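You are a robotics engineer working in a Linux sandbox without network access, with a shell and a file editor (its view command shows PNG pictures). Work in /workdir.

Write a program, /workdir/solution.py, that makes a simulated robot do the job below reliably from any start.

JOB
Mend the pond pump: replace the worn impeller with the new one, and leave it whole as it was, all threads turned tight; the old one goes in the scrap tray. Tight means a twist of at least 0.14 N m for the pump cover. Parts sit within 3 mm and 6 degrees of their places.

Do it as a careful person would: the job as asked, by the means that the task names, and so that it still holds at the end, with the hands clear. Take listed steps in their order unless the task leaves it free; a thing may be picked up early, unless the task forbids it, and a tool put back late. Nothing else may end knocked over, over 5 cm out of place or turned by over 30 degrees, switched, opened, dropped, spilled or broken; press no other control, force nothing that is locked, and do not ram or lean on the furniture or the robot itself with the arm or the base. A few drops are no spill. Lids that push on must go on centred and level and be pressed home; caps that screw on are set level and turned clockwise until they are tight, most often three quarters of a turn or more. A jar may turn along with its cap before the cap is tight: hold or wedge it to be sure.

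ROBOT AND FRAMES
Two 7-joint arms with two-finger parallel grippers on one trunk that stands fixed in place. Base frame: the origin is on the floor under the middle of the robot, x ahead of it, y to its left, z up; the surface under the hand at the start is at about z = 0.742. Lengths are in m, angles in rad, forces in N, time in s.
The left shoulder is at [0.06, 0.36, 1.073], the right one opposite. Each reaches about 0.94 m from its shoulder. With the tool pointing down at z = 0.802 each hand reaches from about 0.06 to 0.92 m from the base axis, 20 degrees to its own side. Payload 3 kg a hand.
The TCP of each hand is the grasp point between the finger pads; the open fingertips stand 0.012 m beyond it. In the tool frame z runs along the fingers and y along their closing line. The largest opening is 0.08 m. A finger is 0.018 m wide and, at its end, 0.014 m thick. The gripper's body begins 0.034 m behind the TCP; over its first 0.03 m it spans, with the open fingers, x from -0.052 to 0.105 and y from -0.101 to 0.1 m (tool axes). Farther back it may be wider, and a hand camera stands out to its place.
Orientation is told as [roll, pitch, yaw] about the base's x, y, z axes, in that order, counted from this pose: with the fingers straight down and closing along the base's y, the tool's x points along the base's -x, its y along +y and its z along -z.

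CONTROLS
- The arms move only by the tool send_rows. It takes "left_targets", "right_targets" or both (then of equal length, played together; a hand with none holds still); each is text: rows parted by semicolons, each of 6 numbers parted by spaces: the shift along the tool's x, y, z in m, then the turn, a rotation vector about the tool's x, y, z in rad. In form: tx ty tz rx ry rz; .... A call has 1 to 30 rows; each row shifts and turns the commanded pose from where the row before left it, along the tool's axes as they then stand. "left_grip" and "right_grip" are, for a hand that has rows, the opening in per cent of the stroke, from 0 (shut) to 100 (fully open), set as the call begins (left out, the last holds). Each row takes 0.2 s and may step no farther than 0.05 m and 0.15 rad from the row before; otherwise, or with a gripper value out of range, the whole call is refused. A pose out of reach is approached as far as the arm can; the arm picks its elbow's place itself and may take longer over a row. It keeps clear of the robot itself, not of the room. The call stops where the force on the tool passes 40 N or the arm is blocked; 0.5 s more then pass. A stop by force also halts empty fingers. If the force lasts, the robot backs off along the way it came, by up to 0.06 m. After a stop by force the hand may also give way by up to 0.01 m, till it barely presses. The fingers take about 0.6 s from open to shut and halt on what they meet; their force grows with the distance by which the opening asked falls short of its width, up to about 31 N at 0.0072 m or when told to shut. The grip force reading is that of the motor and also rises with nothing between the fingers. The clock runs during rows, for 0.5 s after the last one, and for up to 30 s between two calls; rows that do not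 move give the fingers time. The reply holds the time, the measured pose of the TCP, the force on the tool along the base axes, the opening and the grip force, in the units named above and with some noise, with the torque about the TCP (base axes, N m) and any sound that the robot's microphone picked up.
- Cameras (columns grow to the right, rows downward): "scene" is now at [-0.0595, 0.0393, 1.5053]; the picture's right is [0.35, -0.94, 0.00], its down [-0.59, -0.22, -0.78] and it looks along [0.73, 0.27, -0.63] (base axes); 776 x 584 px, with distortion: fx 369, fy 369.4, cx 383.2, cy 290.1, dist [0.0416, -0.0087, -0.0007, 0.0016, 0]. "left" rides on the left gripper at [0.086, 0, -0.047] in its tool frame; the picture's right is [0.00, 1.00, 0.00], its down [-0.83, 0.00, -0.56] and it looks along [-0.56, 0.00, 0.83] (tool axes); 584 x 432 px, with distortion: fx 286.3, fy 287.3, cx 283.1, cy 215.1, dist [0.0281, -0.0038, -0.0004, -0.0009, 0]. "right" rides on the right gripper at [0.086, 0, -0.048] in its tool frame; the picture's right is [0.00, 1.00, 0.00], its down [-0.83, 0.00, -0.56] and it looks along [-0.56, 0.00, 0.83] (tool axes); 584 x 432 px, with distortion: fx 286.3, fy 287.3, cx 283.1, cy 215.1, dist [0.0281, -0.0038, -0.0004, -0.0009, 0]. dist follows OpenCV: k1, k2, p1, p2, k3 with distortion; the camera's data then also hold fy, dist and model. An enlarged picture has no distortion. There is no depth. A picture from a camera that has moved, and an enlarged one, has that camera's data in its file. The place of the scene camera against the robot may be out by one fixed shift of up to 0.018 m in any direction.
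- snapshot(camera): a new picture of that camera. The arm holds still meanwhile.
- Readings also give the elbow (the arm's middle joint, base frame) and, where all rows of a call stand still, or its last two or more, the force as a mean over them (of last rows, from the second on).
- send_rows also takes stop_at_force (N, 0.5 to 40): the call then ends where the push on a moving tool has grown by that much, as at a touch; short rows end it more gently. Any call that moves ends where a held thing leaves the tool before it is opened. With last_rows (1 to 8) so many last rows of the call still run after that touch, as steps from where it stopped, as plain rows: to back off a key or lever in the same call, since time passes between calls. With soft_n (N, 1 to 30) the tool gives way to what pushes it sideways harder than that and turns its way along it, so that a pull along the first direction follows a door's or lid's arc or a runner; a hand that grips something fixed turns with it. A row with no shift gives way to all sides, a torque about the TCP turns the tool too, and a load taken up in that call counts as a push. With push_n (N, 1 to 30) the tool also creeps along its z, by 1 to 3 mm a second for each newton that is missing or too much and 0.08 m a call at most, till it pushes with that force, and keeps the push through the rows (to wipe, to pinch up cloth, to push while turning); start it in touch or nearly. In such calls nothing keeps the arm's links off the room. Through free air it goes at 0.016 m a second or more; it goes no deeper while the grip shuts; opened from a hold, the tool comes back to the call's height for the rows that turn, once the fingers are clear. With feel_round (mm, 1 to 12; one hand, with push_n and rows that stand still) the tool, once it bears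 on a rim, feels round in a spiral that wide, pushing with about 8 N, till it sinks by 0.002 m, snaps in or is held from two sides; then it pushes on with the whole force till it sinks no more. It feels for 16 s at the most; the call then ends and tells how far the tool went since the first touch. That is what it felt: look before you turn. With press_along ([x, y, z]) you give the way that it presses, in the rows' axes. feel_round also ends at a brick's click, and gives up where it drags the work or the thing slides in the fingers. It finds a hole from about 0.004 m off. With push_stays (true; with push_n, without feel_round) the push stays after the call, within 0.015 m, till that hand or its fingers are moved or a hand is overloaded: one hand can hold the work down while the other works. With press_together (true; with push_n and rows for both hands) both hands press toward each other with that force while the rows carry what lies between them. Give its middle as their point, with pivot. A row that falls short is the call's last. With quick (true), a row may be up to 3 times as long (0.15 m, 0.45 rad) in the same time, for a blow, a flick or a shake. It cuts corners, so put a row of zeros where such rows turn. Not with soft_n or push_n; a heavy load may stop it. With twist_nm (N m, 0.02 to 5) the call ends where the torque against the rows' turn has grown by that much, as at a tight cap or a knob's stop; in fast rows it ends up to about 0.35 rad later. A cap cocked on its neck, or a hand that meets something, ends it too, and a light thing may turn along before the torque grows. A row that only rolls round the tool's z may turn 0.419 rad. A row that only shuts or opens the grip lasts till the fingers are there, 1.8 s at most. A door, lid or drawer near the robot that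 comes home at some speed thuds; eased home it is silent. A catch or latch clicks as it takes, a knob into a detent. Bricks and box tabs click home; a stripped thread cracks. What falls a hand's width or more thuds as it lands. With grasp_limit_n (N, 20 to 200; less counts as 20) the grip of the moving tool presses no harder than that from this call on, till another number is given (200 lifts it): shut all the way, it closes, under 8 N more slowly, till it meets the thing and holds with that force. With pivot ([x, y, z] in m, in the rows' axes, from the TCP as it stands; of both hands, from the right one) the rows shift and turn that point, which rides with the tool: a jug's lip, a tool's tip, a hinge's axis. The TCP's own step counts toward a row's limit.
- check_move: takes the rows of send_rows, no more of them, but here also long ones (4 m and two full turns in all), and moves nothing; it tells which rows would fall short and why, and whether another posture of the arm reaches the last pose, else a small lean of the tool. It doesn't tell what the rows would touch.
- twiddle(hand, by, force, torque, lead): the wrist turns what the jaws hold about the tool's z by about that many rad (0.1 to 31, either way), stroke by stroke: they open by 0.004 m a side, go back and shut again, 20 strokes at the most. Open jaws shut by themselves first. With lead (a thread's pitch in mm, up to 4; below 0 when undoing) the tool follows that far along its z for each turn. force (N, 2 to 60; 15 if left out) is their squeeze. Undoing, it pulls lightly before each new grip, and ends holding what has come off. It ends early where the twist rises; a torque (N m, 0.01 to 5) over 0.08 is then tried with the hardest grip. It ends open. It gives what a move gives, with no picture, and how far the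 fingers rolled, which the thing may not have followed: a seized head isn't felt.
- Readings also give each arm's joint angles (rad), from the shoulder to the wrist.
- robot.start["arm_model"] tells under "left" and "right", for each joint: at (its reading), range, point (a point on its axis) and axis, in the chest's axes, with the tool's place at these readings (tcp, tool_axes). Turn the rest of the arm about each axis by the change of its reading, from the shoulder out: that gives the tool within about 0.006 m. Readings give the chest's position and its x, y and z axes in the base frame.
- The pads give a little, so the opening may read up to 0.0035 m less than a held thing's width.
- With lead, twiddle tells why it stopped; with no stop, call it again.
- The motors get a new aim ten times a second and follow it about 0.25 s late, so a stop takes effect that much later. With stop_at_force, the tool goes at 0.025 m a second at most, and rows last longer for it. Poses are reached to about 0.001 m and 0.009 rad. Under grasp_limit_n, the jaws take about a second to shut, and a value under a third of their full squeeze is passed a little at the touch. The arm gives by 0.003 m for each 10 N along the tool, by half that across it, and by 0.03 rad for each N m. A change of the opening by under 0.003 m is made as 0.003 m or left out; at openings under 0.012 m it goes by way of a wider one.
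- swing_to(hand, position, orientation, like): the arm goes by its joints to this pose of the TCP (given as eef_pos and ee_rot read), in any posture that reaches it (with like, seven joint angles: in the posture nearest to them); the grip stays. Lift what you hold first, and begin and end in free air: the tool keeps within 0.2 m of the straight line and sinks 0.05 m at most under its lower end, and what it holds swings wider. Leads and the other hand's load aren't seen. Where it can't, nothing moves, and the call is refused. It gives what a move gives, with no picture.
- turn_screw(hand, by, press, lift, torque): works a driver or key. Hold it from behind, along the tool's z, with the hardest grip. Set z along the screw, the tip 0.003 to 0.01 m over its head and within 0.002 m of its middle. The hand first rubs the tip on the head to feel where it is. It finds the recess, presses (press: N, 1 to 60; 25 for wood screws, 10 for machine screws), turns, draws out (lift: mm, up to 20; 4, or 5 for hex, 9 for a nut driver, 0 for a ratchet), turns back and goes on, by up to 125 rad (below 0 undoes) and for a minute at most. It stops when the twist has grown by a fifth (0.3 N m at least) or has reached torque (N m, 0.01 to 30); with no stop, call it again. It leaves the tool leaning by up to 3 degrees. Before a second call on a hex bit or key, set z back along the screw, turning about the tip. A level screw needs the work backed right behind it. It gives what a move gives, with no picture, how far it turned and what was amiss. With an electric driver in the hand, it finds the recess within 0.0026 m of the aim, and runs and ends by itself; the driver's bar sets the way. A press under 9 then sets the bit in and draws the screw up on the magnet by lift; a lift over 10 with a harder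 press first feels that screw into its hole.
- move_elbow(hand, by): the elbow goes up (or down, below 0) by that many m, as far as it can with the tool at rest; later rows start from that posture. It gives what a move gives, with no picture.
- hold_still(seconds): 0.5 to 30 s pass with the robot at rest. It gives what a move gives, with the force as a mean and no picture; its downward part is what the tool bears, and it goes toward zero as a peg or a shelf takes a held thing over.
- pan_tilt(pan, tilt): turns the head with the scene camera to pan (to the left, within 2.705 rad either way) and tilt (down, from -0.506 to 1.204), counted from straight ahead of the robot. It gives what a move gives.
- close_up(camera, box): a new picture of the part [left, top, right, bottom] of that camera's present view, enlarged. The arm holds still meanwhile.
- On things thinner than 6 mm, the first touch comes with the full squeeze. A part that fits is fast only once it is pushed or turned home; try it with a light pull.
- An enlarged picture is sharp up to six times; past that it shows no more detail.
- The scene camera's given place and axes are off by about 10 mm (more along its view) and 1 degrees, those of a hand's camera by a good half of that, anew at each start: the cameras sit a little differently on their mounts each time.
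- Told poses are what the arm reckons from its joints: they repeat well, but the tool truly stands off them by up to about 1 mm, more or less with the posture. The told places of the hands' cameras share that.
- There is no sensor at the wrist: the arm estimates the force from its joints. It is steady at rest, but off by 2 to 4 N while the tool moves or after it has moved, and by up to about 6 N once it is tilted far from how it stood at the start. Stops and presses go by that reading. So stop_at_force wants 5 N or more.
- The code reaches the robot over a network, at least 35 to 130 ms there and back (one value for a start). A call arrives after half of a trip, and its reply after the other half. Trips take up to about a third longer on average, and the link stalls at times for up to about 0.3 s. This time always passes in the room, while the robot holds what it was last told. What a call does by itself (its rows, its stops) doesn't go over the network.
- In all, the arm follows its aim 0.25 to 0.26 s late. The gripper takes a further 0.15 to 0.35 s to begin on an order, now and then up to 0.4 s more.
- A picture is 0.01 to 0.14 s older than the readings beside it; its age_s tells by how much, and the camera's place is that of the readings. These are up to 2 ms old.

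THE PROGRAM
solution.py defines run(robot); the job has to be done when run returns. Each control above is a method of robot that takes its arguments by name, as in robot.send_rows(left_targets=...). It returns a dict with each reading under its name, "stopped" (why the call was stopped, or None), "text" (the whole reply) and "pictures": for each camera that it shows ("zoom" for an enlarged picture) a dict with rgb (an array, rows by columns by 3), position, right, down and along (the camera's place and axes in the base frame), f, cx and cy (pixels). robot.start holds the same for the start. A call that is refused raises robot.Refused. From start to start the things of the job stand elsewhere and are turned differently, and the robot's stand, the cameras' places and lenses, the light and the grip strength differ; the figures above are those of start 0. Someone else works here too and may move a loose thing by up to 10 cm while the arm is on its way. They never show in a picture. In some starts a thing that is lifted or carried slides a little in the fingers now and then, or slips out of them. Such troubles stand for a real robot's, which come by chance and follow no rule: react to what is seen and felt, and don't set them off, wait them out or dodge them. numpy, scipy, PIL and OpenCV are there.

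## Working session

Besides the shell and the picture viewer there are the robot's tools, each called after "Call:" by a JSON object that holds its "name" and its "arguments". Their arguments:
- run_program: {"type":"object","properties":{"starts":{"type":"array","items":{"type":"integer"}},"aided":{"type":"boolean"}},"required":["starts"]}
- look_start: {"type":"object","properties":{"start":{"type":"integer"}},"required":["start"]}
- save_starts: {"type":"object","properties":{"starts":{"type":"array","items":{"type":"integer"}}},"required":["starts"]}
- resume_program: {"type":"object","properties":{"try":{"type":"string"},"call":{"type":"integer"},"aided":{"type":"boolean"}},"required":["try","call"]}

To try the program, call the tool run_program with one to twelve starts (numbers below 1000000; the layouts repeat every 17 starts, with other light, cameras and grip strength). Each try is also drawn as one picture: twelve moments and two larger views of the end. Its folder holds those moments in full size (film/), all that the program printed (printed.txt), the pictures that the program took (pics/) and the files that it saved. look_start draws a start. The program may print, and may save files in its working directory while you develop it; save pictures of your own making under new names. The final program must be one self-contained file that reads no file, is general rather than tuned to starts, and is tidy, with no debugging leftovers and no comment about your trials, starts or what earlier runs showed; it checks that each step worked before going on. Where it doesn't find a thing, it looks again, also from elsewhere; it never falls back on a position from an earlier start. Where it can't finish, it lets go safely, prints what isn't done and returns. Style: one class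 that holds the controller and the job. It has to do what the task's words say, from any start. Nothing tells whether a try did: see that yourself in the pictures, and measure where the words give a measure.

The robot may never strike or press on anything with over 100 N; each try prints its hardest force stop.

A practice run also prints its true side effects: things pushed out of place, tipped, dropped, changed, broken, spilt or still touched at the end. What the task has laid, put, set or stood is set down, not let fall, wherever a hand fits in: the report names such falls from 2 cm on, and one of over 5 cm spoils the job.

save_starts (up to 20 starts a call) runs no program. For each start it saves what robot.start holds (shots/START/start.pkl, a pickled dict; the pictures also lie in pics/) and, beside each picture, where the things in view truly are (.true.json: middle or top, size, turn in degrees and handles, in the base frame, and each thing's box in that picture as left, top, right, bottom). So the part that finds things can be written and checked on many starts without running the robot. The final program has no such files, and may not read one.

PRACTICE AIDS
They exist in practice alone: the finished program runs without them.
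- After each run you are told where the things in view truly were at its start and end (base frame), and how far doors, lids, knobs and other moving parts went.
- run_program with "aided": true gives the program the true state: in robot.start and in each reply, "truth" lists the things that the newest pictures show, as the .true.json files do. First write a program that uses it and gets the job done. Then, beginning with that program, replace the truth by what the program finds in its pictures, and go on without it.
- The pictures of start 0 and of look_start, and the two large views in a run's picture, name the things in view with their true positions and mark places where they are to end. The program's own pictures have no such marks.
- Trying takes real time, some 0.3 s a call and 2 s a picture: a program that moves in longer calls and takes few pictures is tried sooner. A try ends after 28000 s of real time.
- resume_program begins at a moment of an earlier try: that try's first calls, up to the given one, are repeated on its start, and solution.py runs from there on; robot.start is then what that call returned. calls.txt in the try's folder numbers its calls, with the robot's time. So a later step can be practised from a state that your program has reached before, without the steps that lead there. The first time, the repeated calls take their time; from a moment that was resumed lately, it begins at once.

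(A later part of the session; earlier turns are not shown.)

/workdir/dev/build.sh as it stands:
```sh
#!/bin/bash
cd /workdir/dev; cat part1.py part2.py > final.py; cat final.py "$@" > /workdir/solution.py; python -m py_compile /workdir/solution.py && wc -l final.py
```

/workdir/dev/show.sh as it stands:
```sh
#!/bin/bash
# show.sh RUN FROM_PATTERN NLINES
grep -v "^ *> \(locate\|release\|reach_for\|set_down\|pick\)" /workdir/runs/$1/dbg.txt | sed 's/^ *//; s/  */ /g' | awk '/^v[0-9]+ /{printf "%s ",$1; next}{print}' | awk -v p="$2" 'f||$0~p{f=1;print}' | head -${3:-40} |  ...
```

Call:
{"name": "run_program", "arguments": {"starts": [1,5,6,8,12,15], "aided": true}}

```text
start 1: the program ran to its end; ended at 601 s after 289 calls; force stops 0; side effects: none; picture: runs/022_start1/film.png
truly, at the start (base frame, m): new impeller middle [0.816, -0.241, 0.769], turned 70.0 degrees; filter ring middle [0.77, -0.1, 0.862], turned -90.0 degrees; pump cover middle [0.77, -0.1, 0.847], turned -90.0 degrees; strainer cage middle [0.77, -0.1, 0.851], turned -90.0 degrees; scrap tray top [0.674, 0.157, 0.746], turned -72.0 degrees; spares holder middle [0.667, -0.293, 0.76], turned -67.0 degrees; scrap tray middle [0.674, 0.157, 0.757], turned -72.0 degrees
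truly, at the end (base frame, m): new impeller middle [0.77, -0.1, 0.818], turned 70.0 degrees; filter ring middle [0.77, -0.1, 0.862], turned -75.0 degrees; pump cover middle [0.77, -0.1, 0.847], turned 88.0 degrees; strainer cage middle [0.77, -0.1, 0.851], turned -90.0 degrees; worn impeller middle [0.656, 0.148, 0.773], turned -90.0 degrees; scrap tray top [0.674, 0.157, 0.746], turned -72.0 degrees
The pump is mended.
0 troubles []

start 5: the program ran to its end; ended at 611 s after 291 calls; force stops 0; side effects: none; picture: runs/022_start5/film.png
truly, at the start (base frame, m): new impeller middle [0.538, -0.364, 0.769], turned 7.0 degrees; filter ring middle [0.67, -0.15, 0.862], turned -90.0 degrees; pump cover middle [0.67, -0.15, 0.847], turned -90.0 degrees; strainer cage middle [0.67, -0.15, 0.851], turned -90.0 degrees; scrap tray top [0.723, 0.023, 0.746], turned -67.0 degrees; scrap tray middle [0.723, 0.023, 0.757], turned -67.0 degrees; spares holder middle [0.585, -0.377, 0.76], turned -116.0 degrees; pond pump leaflet middle [0.977, -0.07, 0.875], turned -100.0 degrees
truly, at the end (base frame, m): filter ring middle [0.67, -0.151, 0.862], turned -89.0 degrees; pump cover middle [0.67, -0.15, 0.847], turned 95.0 degrees; strainer cage middle [0.67, -0.15, 0.851], turned -90.0 degrees; worn impeller middle [0.731, 0.028, 0.773], turned -90.0 degrees; scrap tray top [0.723, 0.023, 0.746], turned -67.0 degrees; spares holder middle [0.585, -0.377, 0.76], turned -116.0 degrees
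The pump is mended.
0 troubles []

start 6: the program ran to its end; ended at 665 s after 310 calls; force stops 0; side effects: none; picture: runs/022_start6/film.png
truly, at the start (base frame, m): new impeller middle [0.823, -0.146, 0.769], turned -33.0 degrees; filter ring middle [0.77, 0.0, 0.862], turned -90.0 degrees; pump cover middle [0.77, 0.0, 0.847], turned -90.0 degrees; strainer cage middle [0.77, 0.0, 0.851], turned -90.0 degrees; scrap tray top [0.84, 0.198, 0.746], turned -112.0 degrees; spares holder middle [0.622, -0.062, 0.76], turned -91.0 degrees; scrap tray middle [0.84, 0.198, 0.757], turned -112.0 degrees
truly, at the end (base frame, m): new impeller middle [0.77, 0.0, 0.818], turned -49.0 degrees; filter ring middle [0.77, 0.0, 0.862], turned -92.0 degrees; pump cover middle [0.77, 0.0, 0.847], turned 84.0 degrees; strainer cage middle [0.77, 0.0, 0.851], turned -90.0 degrees; worn impeller middle [0.828, 0.2, 0.773], turned -82.0 degrees; scrap tray top [0.84, 0.198, 0.746], turned -112.0 degrees
The pump is mended.
1 troubles ['the worn impeller slipped from the finge']

start 8: the program ran to its end; ended at 666 s after 319 calls; force stops 0; side effects: none; picture: runs/022_start8/film.png
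truly, at the start (base frame, m): new impeller middle [0.686, -0.249, 0.769], turned 119.0 degrees; filter ring middle [0.77, -0.05, 0.862], turned -90.0 degrees; pump cover middle [0.77, -0.05, 0.847], turned -90.0 degrees; strainer cage middle [0.77, -0.05, 0.851], turned -90.0 degrees; scrap tray top [0.785, 0.122, 0.746], turned -110.0 degrees; spares holder middle [0.74, -0.266, 0.76], turned -70.0 degrees; scrap tray middle [0.785, 0.122, 0.757], turned -110.0 degrees
truly, at the end (base frame, m): filter ring middle [0.77, -0.05, 0.862], turned -90.0 degrees; pump cover middle [0.77, -0.05, 0.847], turned 90.0 degrees; strainer cage middle [0.77, -0.05, 0.851], turned -90.0 degrees; worn impeller middle [0.791, 0.121, 0.773], turned -90.0 degrees; scrap tray top [0.785, 0.122, 0.746], turned -110.0 degrees
The pump is mended.
0 troubles []

start 12: the program ran to its end; ended at 594 s after 284 calls; force stops 0; side effects: none; picture: runs/022_start12/film.png
truly, at the start (base frame, m): new impeller middle [0.758, -0.1, 0.769], turned -11.0 degrees; filter ring middle [0.72, 0.0, 0.862], turned -90.0 degrees; pump cover middle [0.72, 0.0, 0.847], turned -90.0 degrees; strainer cage middle [0.72, 0.0, 0.851], turned -90.0 degrees; scrap tray top [0.621, 0.192, 0.746], turned -53.0 degrees; spares holder middle [0.572, -0.072, 0.76], turned -118.0 degrees; scrap tray middle [0.621, 0.192, 0.757], turned -53.0 degrees
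truly, at the end (base frame, m): new impeller middle [0.72, 0.0, 0.818], turned 19.0 degrees; filter ring middle [0.72, 0.0, 0.862], turned -91.0 degrees; pump cover middle [0.72, 0.0, 0.847], turned 89.0 degrees; strainer cage middle [0.72, 0.0, 0.851], turned -90.0 degrees; worn impeller middle [0.621, 0.189, 0.773], turned -90.0 degrees; scrap tray top [0.621, 0.192, 0.746], turned -53.0 degrees
The pump is mended.
0 troubles []

start 15: the program ran to its end; ended at 709 s after 335 calls; force stops 0; side effects: none; picture: runs/022_start15/film.png
truly, at the start (base frame, m): new impeller middle [0.748, 0.041, 0.769], turned -78.0 degrees; filter ring middle [0.72, -0.05, 0.862], turned -90.0 degrees; pump cover middle [0.72, -0.05, 0.847], turned -90.0 degrees; strainer cage middle [0.72, -0.05, 0.851], turned -90.0 degrees; scrap tray top [0.653, 0.231, 0.746], turned -104.0 degrees; scrap tray middle [0.653, 0.231, 0.757], turned -104.0 degrees; spares holder middle [0.73, -0.217, 0.76], turned -56.0 degrees
truly, at the end (base frame, m): new impeller middle [0.721, -0.05, 0.818], turned -108.0 degrees; filter ring middle [0.72, -0.049, 0.862], turned -93.0 degrees; pump cover middle [0.72, -0.05, 0.847], turned 89.0 degrees; strainer cage middle [0.72, -0.05, 0.851], turned -90.0 degrees; worn impeller middle [0.656, 0.227, 0.773], turned -89.0 degrees; scrap tray top [0.653, 0.231, 0.746], turned -104.0 degrees
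The pump is mended.
1 troubles ['the strainer cage slipped from the finge']
```

```bash
cd /workdir/dev; echo "DROPS, PDROP, SEED = 3, 0.3, 1" > opt.py; ./build.sh dbg.py opt.py; ./show.sh 022_start15 "slipped" 26 200 | grep -v "^#.*TOUCH\|close_on"; grep -h "40 N\|held thing left" ../runs/02[0-2]_*/dbg.txt | sed 's/^ *//; s/  */ /g' | cut -c1-170
```

```text
1184 final.py
!! pick #66: RuntimeError('the strainer cage slipped from the fingers') right [ 0.7195 -0.0498 0.9221 0.002 -0.005 ] gap 0.0354 q [0.274, 0.726, 0.222, 1.403, -0.175, 1.028, 0.529]
> get_clear #66 t150 
> take_off #70 t157 strainer cage
v018 < inspect strainer cage ([ 0.72 -0.0495 0.8504] tilt 0.0 hd 0 sc 0.00) -> ([ 0.7202 -0.0494 0.8514] tilt 0.1 hd -10 sc 0.87) TRUE err [ 0.2 0.6 -0.6] tilt 0
< choose_grasp right grasp([ 0.72 -0.0495 0.8584 0. 0. ] w56 m[0. 0. 7.] a[ 0. 0. -1.])
v019 < check_hold m [-0.1 0. 7.5] a [-0.004 0. -1. ] sc 0.53 gap 0.056 TRUE err [ 0.9 0.4 -0.7] tilt 0
< choose_setting right [ 0.528 -0.06 0.7414] [ 0.5279 -0.06 0.777 0. 0. ]
v020 < check_hold m [0.3 0. 7.1] a [-0.006 0. -1. ] sc 0.62 gap 0.056 TRUE err [0.7 0. 0. ] tilt 0
> take_off #91 t191 strainer cage
v021 < inspect strainer cage ([ 0.528 -0.06 0.7694] tilt 0.0 hd -180 sc 0.00) -> ([ 0.5282 -0.0595 0.7694] tilt 0.1 hd 51 sc 0.79) TRUE err [ 0.2 0.5 -0.6] tilt 0
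> take_off #94 t194 filter ring
v022 < inspect filter ring ([ 0.72 -0.0495 0.8614] tilt 0.0 hd 0 sc 0.00) -> ([ 0.7203 -0.0498 0.8606] tilt 0.5 hd 180 sc 0.93) TRUE err [ 0.3 0.2 -1.4] tilt 0
< choose_grasp right grasp([ 0.72 -0.0495 0.8656 0. 0. ] w46 m[0. 0. 5.] a[ 0. 0. -1.])
#102 t209 send_rows {'right_grip': np.float64(53.99999999999999), 'grasp_limit_n': 20} [ 0.7201 -0.0495 0.8661 -0.002 -0. ] F [0.8, 0.2, -1.0] gap 0.0449 stopped in row 3 (right hand): the held thing 
v023 < check_hold m [-0.2 0. 4.2] a [ 0.022 0. -1. ] sc 0.63 gap 0.0467 TRUE err [ 0.6 -0.6 -0.6] tilt 0
< choose_setting right [ 0.552 -0.204 0.7414] [ 0.5518 -0.204 0.7577 0. 0.0175]
v024 < check_hold m [-0.1 0. 4.1] a [ 0.021 0. -1. ] sc 0.69 gap 0.0467 TRUE err [ 0.4 -0.3 0.3] tilt 1
> take_off #118 t234 filter ring
v025 < inspect filter ring ([ 0.552 -0.204 0.7534] tilt 0.0 hd -180 sc 0.00) -> ([ 0.5507 -0.2034 0.7531] tilt 0.6 hd 164 sc 0.93) TRUE err [ 0.7 0.6 -0.9] tilt 0
> take_off #121 t237 pump cover
v026 < inspect pump cover ([ 0.72 -0.0495 0.8459] tilt 0.0 hd 0 sc 0.00) -> ([ 0.7203 -0.0497 0.8452] tilt 0.2 hd 78 sc 0.83) TRUE err [ 0.3 0.3 -1.8] tilt 0
< choose_grasp right grasp([ 0.72 -0.0495 0.8407 0. 0. ] w47 m[ 0. 0. -4.5] a[ 0. 0. -1.])
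#264 t585 send_rows {'left_grip': np.float64(53.99999999999999), 'grasp_limit_n': 20} [ 0.5518 0.1564 0.7597 0. -0.002 ] F [-0.6, -0.2, 1.3] gap 0.0435 stopped in row 2 (
#89 t185 send_rows {'left_grip': np.float64(53.99999999999999), 'grasp_limit_n': 20} [ 0.7698 0.0501 0.8669 0.003 -0. ] F [0.7, 3.0, 1.3] gap 0.0433 stopped in row 4 (lef
#231 t498 send_rows {'left_grip': np.float64(53.99999999999999), 'grasp_limit_n': 20} [ 0.5528 -0.0846 0.7586 -0.002 -0.003 ] F [0.0, 2.6, 3.5] gap 0.0428 stopped in row 
#84 t178 send_rows {'right_grip': np.float64(53.99999999999999), 'grasp_limit_n': 20} [ 0.7194 0. 0.867 -0.002 -0.002 ] F [-0.6, 1.4, 2.6] gap 0.0411 stopped in row 3 (ri
#93 t191 send_rows {'right_grip': np.float64(53.99999999999999), 'grasp_limit_n': 20} [ 0.7207 -0.0499 0.8664 -0.002 0. ] F [-1.3, -1.7, 0.1] gap 0.0432 stopped in row 3 
#89 t186 send_rows {'right_grip': np.float64(53.99999999999999), 'grasp_limit_n': 20} [ 0.7704 -0.0501 0.8664 0. 0.004 ] F [0.8, -0.7, 1.0] gap 0.0433 stopped in row 4 (r
#87 t178 send_rows {'right_grip': np.float64(53.99999999999999), 'grasp_limit_n': 20} [ 0.7695 -0.0997 0.8673 -0.005 0. ] F [-0.4, 0.4, -0.9] gap 0.0447 stopped in row 2 
#83 t175 send_rows {'right_grip': np.float64(53.99999999999999), 'grasp_limit_n': 20} [ 0.7191 -0.0003 0.8676 -0. -0.003 ] F [-0.1, 1.3, 3.8] gap 0.041 stopped in row 2 (
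#226 t500 send_rows {'right_grip': np.float64(53.99999999999999), 'grasp_limit_n': 20} [0.4801 0.084 0.7579 0.003 0. ] F [-0.5, 0.6, 1.2] gap 0.0423 stopped in row 2 (rig
#66 t150 send_rows {} [ 0.7195 -0.0498 0.9221 0.002 -0.005 ] F [-0.6, -0.5, -1.8] gap 0.0354 stopped in row 5 (right hand): the held thing left the tool; the commanded po
#102 t209 send_rows {'right_grip': np.float64(53.99999999999999), 'grasp_limit_n': 20} [ 0.7201 -0.0495 0.8661 -0.002 -0. ] F [0.8, 0.2, -1.0] gap 0.0449 stopped in row 3
#276 t610 send_rows {'right_grip': np.float64(53.99999999999999), 'grasp_limit_n': 20} [ 0.5512 -0.2035 0.7577 0.003 0. ] F [0.6, 0.2, -0.7] gap 0.0418 stopped in row 2 (
#232 t515 send_rows {'right_grip': np.float64(53.99999999999999), 'grasp_limit_n': 20} [ 0.5284 0.0356 0.758 0. -0.003 ] F [-2.4, 0.2, 1.8] gap 0.0432 stopped in row 3 (r
#143 t321 send_rows {'stop_at_force': 6} [0.4806 0.0364 0.8081 0.003 0.009 ] F [0.0, 1.6, 0.4] gap 0.009 stopped in row 5 (right hand): the held thing left the tool; the 
#251 t568 send_rows {'right_grip': np.float64(53.99999999999999), 'grasp_limit_n': 20} [ 0.7209 -0.2273 0.7585 0. 0. ] F [0.5, 1.8, 0.7] gap 0.0425 stopped in row 3 (righ
#260 t573 send_rows {'right_grip': np.float64(53.99999999999999), 'grasp_limit_n': 20} [ 0.5989 0.0836 0.7583 -0.005 -0.002 ] F [1.5, -0.3, 1.2] gap 0.042 stopped in row 
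```

Call:
{"name": "run_program", "arguments": {"starts": [19,21,24,26,27,28,31,33], "aided": true}}

```text
start 19: the program ran to its end; ended at 813 s after 410 calls; force stops 0; side effects: none; picture: runs/023_start19/film.png
truly, at the start (base frame, m): new impeller middle [0.562, -0.165, 0.769], turned 164.0 degrees; filter ring middle [0.67, -0.05, 0.862], turned -90.0 degrees; pump cover middle [0.67, -0.05, 0.847], turned -90.0 degrees; strainer cage middle [0.67, -0.05, 0.851], turned -90.0 degrees; scrap tray top [0.739, 0.189, 0.746], turned -54.0 degrees; scrap tray middle [0.739, 0.189, 0.757], turned -54.0 degrees; spares holder middle [0.674, -0.206, 0.76], turned -87.0 degrees
truly, at the end (base frame, m): filter ring middle [0.67, -0.05, 0.862], turned -87.0 degrees; pump cover middle [0.67, -0.05, 0.847], turned 89.0 degrees; strainer cage middle [0.67, -0.05, 0.851], turned -96.0 degrees; worn impeller middle [0.74, 0.187, 0.773], turned -96.0 degrees; scrap tray top [0.739, 0.189, 0.746], turned -54.0 degrees
The pump is mended.
3 troubles ['the filter ring slipped from the fingers', 'the new impeller slipped from the finger']

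start 21: the program ran to its end; ended at 813 s after 392 calls; force stops 0; side effects: none; picture: runs/023_start21/film.png
truly, at the start (base frame, m): new impeller middle [0.619, -0.073, 0.769], turned 45.0 degrees; filter ring middle [0.72, 0.0, 0.862], turned -90.0 degrees; pump cover middle [0.72, 0.0, 0.847], turned -90.0 degrees; strainer cage middle [0.72, 0.0, 0.851], turned -90.0 degrees; scrap tray top [0.575, 0.257, 0.746], turned -87.0 degrees; scrap tray middle [0.575, 0.257, 0.757], turned -87.0 degrees; spares holder middle [0.638, -0.209, 0.76], turned -111.0 degrees
truly, at the end (base frame, m): new impeller middle [0.72, -0.001, 0.818], turned 45.0 degrees; filter ring middle [0.72, 0.0, 0.862], turned -53.0 degrees; pump cover middle [0.72, 0.0, 0.847], turned -151.0 degrees; strainer cage middle [0.72, 0.0, 0.851], turned -90.0 degrees; worn impeller middle [0.58, 0.255, 0.773], turned 58.0 degrees; scrap tray top [0.575, 0.257, 0.746], turned -87.0 degrees; scrap tray middle [0.575, 0.257, 0.757], turned -87.0 degrees
The pump is mended.
3 troubles ['the filter ring slipped from the fingers', 'the pump cover slipped from the fingers', 'the worn impeller slipped from the finge']

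start 24: the program ran to its end; ended at 796 s after 397 calls; force stops 0; side effects: none; picture: runs/023_start24/film.png
truly, at the start (base frame, m): new impeller middle [0.606, -0.186, 0.769], turned 93.0 degrees; filter ring middle [0.67, -0.05, 0.862], turned -90.0 degrees; pump cover middle [0.67, -0.05, 0.847], turned -90.0 degrees; strainer cage middle [0.67, -0.05, 0.851], turned -90.0 degrees; scrap tray top [0.738, 0.141, 0.746], turned -71.0 degrees; spares holder middle [0.555, -0.188, 0.76], turned -92.0 degrees; scrap tray middle [0.738, 0.141, 0.757], turned -71.0 degrees
truly, at the end (base frame, m): new impeller middle [0.67, -0.05, 0.818], turned 93.0 degrees; filter ring middle [0.67, -0.05, 0.862], turned 75.0 degrees; pump cover middle [0.67, -0.05, 0.847], turned 88.0 degrees; strainer cage middle [0.67, -0.05, 0.851], turned -90.0 degrees; worn impeller middle [0.744, 0.136, 0.773], turned -89.0 degrees; scrap tray top [0.738, 0.141, 0.746], turned -71.0 degrees
The pump is mended.
5 troubles ['the filter ring is no longer where it wa', 'the filter ring slipped from the fingers', 'the pump cover is no longer where it was', 'the strainer cage slipped from the finge']

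start 26: the program ran to its end; ended at 842 s after 425 calls; force stops 0; side effects: none; picture: runs/023_start26/film.png
truly, at the start (base frame, m): new impeller middle [0.653, -0.225, 0.769], turned 82.0 degrees; filter ring middle [0.77, -0.05, 0.862], turned -90.0 degrees; pump cover middle [0.77, -0.05, 0.847], turned -90.0 degrees; strainer cage middle [0.77, -0.05, 0.851], turned -90.0 degrees; scrap tray top [0.666, 0.2, 0.746], turned -112.0 degrees; scrap tray middle [0.666, 0.2, 0.757], turned -112.0 degrees; spares holder middle [0.851, -0.285, 0.76], turned -113.0 degrees
truly, at the end (base frame, m): filter ring middle [0.77, -0.051, 0.862], turned -75.0 degrees; pump cover middle [0.77, -0.05, 0.847], turned 90.0 degrees; strainer cage middle [0.77, -0.05, 0.851], turned -90.0 degrees; worn impeller middle [0.668, 0.192, 0.773], turned -72.0 degrees; scrap tray top [0.666, 0.2, 0.746], turned -112.0 degrees
The pump is mended.
5 troubles ['the filter ring slipped from the fingers', 'the strainer cage is no longer where it ', 'the strainer cage slipped from the finge', 'the worn impeller slipped from the finge']

start 27: the program ran to its end; ended at 451 s after 202 calls; force stops 0; side effects: pp cover on the floor; picture: runs/023_start27/film.png
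truly, at the start (base frame, m): new impeller middle [0.58, -0.33, 0.769], turned 155.0 degrees; filter ring middle [0.67, -0.1, 0.862], turned -90.0 degrees; pump cover middle [0.67, -0.1, 0.847], turned -90.0 degrees; strainer cage middle [0.67, -0.1, 0.851], turned -90.0 degrees; scrap tray top [0.64, 0.161, 0.746], turned -91.0 degrees; scrap tray middle [0.64, 0.161, 0.757], turned -91.0 degrees; spares holder middle [0.771, -0.324, 0.76], turned -93.0 degrees
truly, at the end (base frame, m): new impeller middle [0.58, -0.33, 0.769], turned 155.0 degrees; filter ring middle [0.578, -0.035, 0.754], turned -92.0 degrees; pump cover middle [0.266, 0.497, 0.023], turned -52.0 degrees; strainer cage middle [0.481, -0.108, 0.77], turned -90.0 degrees; worn impeller middle [0.67, -0.1, 0.818], turned -90.0 degrees; scrap tray top [0.64, 0.161, 0.746], turned -91.0 degrees
Not done: unscrew the pump cover, put the worn impeller in the scrap tray, fit the new impeller, screw the pump cover tight, fit the filter ring, press the strainer cage home
10 troubles ['the arm fell short', 'the filter ring slipped from the fingers', 'the pump cover is nowhere to be seen', 'the pump cover slipped from the fingers']

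start 28: the program ran to its end; ended at 879 s after 463 calls; force stops 0; side effects: none; picture: runs/023_start28/film.png
truly, at the start (base frame, m): new impeller middle [0.685, -0.117, 0.769], turned -46.0 degrees; filter ring middle [0.62, 0.0, 0.862], turned -90.0 degrees; pump cover middle [0.62, 0.0, 0.847], turned -90.0 degrees; strainer cage middle [0.62, 0.0, 0.851], turned -90.0 degrees; scrap tray top [0.685, 0.16, 0.746], turned -86.0 degrees; spares holder middle [0.538, -0.123, 0.76], turned -79.0 degrees; scrap tray middle [0.685, 0.16, 0.757], turned -86.0 degrees
truly, at the end (base frame, m): new impeller middle [0.62, 0.0, 0.818], turned -32.0 degrees; filter ring middle [0.619, 0.0, 0.862], turned -143.0 degrees; pump cover middle [0.62, 0.0, 0.847], turned -82.0 degrees; strainer cage middle [0.62, 0.0, 0.851], turned -92.0 degrees; worn impeller middle [0.683, 0.164, 0.773], turned -90.0 degrees; scrap tray top [0.685, 0.16, 0.746], turned -86.0 degrees
The pump is mended.
5 troubles ['the filter ring slipped from the fingers', 'the pump cover does not go onto its seat', 'the pump cover slipped from the fingers']

start 31: the program ran to its end; ended at 706 s after 343 calls; force stops 0; side effects: none; picture: runs/023_start31/film.png
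truly, at the start (base frame, m): new impeller middle [0.593, -0.24, 0.769], turned 1.0 degrees; filter ring middle [0.72, -0.1, 0.862], turned -90.0 degrees; pump cover middle [0.72, -0.1, 0.847], turned -90.0 degrees; strainer cage middle [0.72, -0.1, 0.851], turned -90.0 degrees; scrap tray top [0.747, 0.122, 0.746], turned -60.0 degrees; scrap tray middle [0.747, 0.122, 0.757], turned -60.0 degrees; spares holder middle [0.705, -0.266, 0.76], turned -105.0 degrees
truly, at the end (base frame, m): filter ring middle [0.72, -0.1, 0.862], turned -105.0 degrees; pump cover middle [0.72, -0.1, 0.847], turned 89.0 degrees; strainer cage middle [0.72, -0.1, 0.851], turned -89.0 degrees; worn impeller middle [0.756, 0.122, 0.773], turned -90.0 degrees; scrap tray top [0.747, 0.122, 0.746], turned -60.0 degrees
The pump is mended.
3 troubles ['the strainer cage slipped from the finge', 'the worn impeller slipped from the finge']

start 33: the program ran to its end; ended at 693 s after 336 calls; force stops 0; side effects: none; picture: runs/023_start33/film.png
truly, at the start (base frame, m): new impeller middle [0.625, -0.23, 0.769], turned -34.0 degrees; filter ring middle [0.57, -0.1, 0.862], turned -90.0 degrees; pump cover middle [0.57, -0.1, 0.847], turned -90.0 degrees; strainer cage middle [0.57, -0.1, 0.851], turned -90.0 degrees; scrap tray top [0.614, 0.178, 0.746], turned -62.0 degrees; scrap tray middle [0.614, 0.178, 0.757], turned -62.0 degrees; spares holder middle [0.491, -0.263, 0.76], turned -95.0 degrees; pond pump leaflet middle [0.85, 0.0, 0.875], turned -94.0 degrees
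truly, at the end (base frame, m): filter ring middle [0.57, -0.1, 0.862], turned 21.0 degrees; pump cover middle [0.57, -0.1, 0.847], turned 82.0 degrees; strainer cage middle [0.57, -0.1, 0.851], turned -89.0 degrees; worn impeller middle [0.612, 0.175, 0.773], turned -90.0 degrees; scrap tray top [0.614, 0.178, 0.746], turned -62.0 degrees; spares holder middle [0.491, -0.263, 0.76], turned -95.0 degrees
The pump is mended.
4 troubles ['the filter ring slipped from the fingers', 'the strainer cage is no longer where it ']
```

```bash
cd /workdir; ls; ls runs | tail -20; cat dev/show.sh; cat dev/dbg.py; cat dev/opt.py; cat dev/build.sh
```

```text
__pycache__
dev
pics
runs
shots
solution.py
start0
021_start12
021_start13
021_start15
021_start5
021_start6
021_start8
022_start1
022_start12
022_start15
022_start5
022_start6
022_start8
023_start19
023_start21
023_start24
023_start26
023_start27
023_start28
023_start31
023_start33
#!/bin/bash
# show.sh RUN FROM_PATTERN NLINES
grep -v "^ *> \(locate\|release\|reach_for\|set_down\|pick\)" /workdir/runs/$1/dbg.txt | sed 's/^ *//; s/  */ /g' | awk '/^v[0-9]+ /{printf "%s ",$1; next}{print}' | awk -v p="$2" 'f||$0~p{f=1;print}' | head -${3:-40} | cut -c1-${4:-210}


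# ---- development only ----
import time, pickle, traceback
from PIL import Image
np.set_printoptions(precision=4, suppress=True, linewidth=200)
LOG = open('dbg.txt', 'w')
def log(*a): print(*a, file=LOG, flush=True)
_names = {'strainer cage', 'filter ring', 'pump cover', 'worn impeller', 'new impeller'}
def fmt(v):
    if isinstance(v, Record):
        if hasattr(v, 'name'): return v.name
        if hasattr(v, 'pose'): return 'grasp(%s w%.0f m%s a%s)' % (v.pose, v.width * 1e3, np.round(v.middle * 1e3, 1), np.round(v.axis, 2))
        if hasattr(v, 'middle'): return '(%s tilt %.1f hd %.0f sc %.2f)' % (v.middle, np.degrees(tilt_of(v.axis)), np.degrees(np.arctan2(v.axis[1], v.axis[0])), getattr(v, 'score', 0))
        return 'view'
    if isinstance(v, np.ndarray) and v.size > 8: return 'arr%s' % (v.shape,)
    if isinstance(v, tuple): return ' '.join(fmt(x) for x in v)
    return str(v)
class Debug(PumpRepair):
    def __init__(self, robot):
        self.truth = {}; self.npic = 0; self.ncall = 0; self.level = 0; self.drops = None
        super().__init__(robot)
    def call(self, control, **kw):
        self.ncall += 1
        if self.ncall > 1100: raise SystemExit('too many calls')
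        try:
            return super().call(control, **kw)
        finally:
            st = self.state; h = self.hand
            for t in st.get('truth') or []:
                if 'centre' in t: self.truth[t['name']] = t
            extra = [l for l in st['text'].split('\n') if not l.startswith(('left_', 'right_', 'chest', 'head', 't:', 'every row')) and 'allow a turn' not in l]
            if control in ('twiddle', 'check_move', 'send_rows') and extra or 'push_n' in kw:
                log('  ' * self.level + '#%d t%.0f' % (self.ncall, st['t']), control, {k: v for k, v in kw.items() if 'targets' not in k}, self.pose(), 'F', st[h + '_ft_force'], 'gap', self.gap(), ' | '.join(extra).replace('the force on the tool changed by as much as was asked; the commanded pose now lies on the row', 'TOUCH')[:260 if 'as much' not in st['text'] else 50], [l for l in extra if 'heard' in l] or '')
    def see(self, point, radius, camera=None, **kw):
        v = super().see(point, radius, camera, **kw)
        Image.fromarray(v.rgb).save('v%03d.jpg' % self.npic, quality=93)
        pickle.dump(dict(eye=v.eye, axes=v.axes, focal=v.focal, centre=v.centre, frame=self.frame(), gap=self.gap(), truth=dict(self.truth), held=self.held and {k: x for k, x in vars(self.held).items() if k != 'part'}), open('v%03d.pkl' % self.npic, 'wb'))
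        log('  ' * self.level + 'v%03d #%d' % (self.npic, self.ncall), camera or self.hand); self.npic += 1
        return v
    def move(self, *path, **kw):
        if self.held and DROPS and len(path) > 3:
            if self.drops is None: self.rng = np.random.default_rng(int(abs(self.robot.start['pictures']['scene']['f']) * 1e4) + SEED); self.drops = 0
            if self.drops < DROPS and self.rng.random() < PDROP:
                self.drops += 1; k = self.rng.integers(0, len(path) - 2)
                if k: super().move(*path[:k], **kw)
                log('### DROP', self.held.part.name, self.pose())
                self.send(self.rows_through(subdivided([self.pose(), *path[k:k + 5]], 0.04, 0.12)[:20]), **{self.hand + '_grip': 100})
                self.lose()
        return super().move(*path, **kw)
DROPS, PDROP, SEED = 0, 0.35, 0
def traced(name):
    inner = getattr(PumpRepair, name)
    def outer(self, *a, **kw):
        quiet = name in ('inspect', 'choose_grasp', 'choose_setting', 'check_hold', 'calibrate', 'touch_pump', 'close_on')
        if not quiet: log('  ' * self.level + '> %s #%d t%.0f' % (name, self.ncall, self.state['t']), fmt(a))
        self.level += 1
        try:
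            r = inner(self, *a, **kw)
        except Exception as e:
            if not getattr(e, 'seen', 0):
                e.seen = 1; log('  ' * self.level + '!! %s #%d:' % (name, self.ncall), repr(e)[:300], self.hand, self.pose(), 'gap', self.gap(), 'q', self.state[self.hand + '_joint angles'])
                if not isinstance(e, RuntimeError): log(traceback.format_exc())
            raise
        finally: self.level -= 1
        pad = '  ' * self.level + '< ' + name
        if name == 'inspect':
            t = self.truth.get(a[0].name)
            log(pad, fmt(a), '->', fmt(r), ('TRUE err %s tilt %s' % (np.round((r.middle - t['centre']) * 1e3, 1), t['tilt'])) if t and r else ('TRUE %s tilt %s' % (t['centre'], t['tilt']) if t else ''))
        elif name == 'check_hold':
            t = self.truth.get(self.held.part.name)
            log(pad, 'm', np.round(self.held.middle * 1e3, 1), 'a', np.round(self.held.axis, 3), 'sc %.2f' % LAST[0], 'gap', self.gap(), ('TRUE err %s tilt %s' % (np.round((self.held_place().middle - t['centre']) * 1e3, 1), t['tilt'])) if t else '')
        elif name == 'calibrate': log(pad, self.hand, r, self.mount_errors[self.hand])
        elif name == 'touch_pump': log(pad, self.pump, 'table %.4f' % self.table)
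        elif name == 'close_on': log(pad, self.gap(), self.state[self.hand + '_grip_force'])
        elif quiet: log(pad, self.hand, fmt(r))
        return r
    setattr(Debug, name, outer)
for _n in 'get_bearings touch_pump calibrate inspect choose_grasp choose_setting check_hold close_on reach_for pick set_down release insert fasten take_off scrap put_on get_clear locate leave'.split(): traced(_n)
_sm = solve_mount
def solve_mount(*a):
    r = _sm(*a); log('    mount score %.2f scatter %.2f' % (r.score, r.scatter * 1e3)); return r
LAST = [0]
_fbf = fit_between_fingers
def fit_between_fingers(*a):
    r = _fbf(*a); LAST[0] = r.edges; return r
_print = print
def print(*a, **kw):
    if 'file' in kw or not str(a[0]).startswith('Trouble'): _print(*a, **kw)
    else: TROUBLES.append(str(a[1])[:40])
TROUBLES = []
def run(robot):
    d = Debug(robot); t0 = time.process_time()
    d.work(); _print(len(TROUBLES), 'troubles', sorted(set(TROUBLES))[:4]); log('END t%.0f calls %d pics %d cpu %.0f' % (d.state['t'], d.ncall, d.npic, time.process_time() - t0))
DROPS, PDROP, SEED = 3, 0.3, 1
#!/bin/bash
cd /workdir/dev; cat part1.py part2.py > final.py; cat final.py "$@" > /workdir/solution.py; python -m py_compile /workdir/solution.py && wc -l final.py
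```

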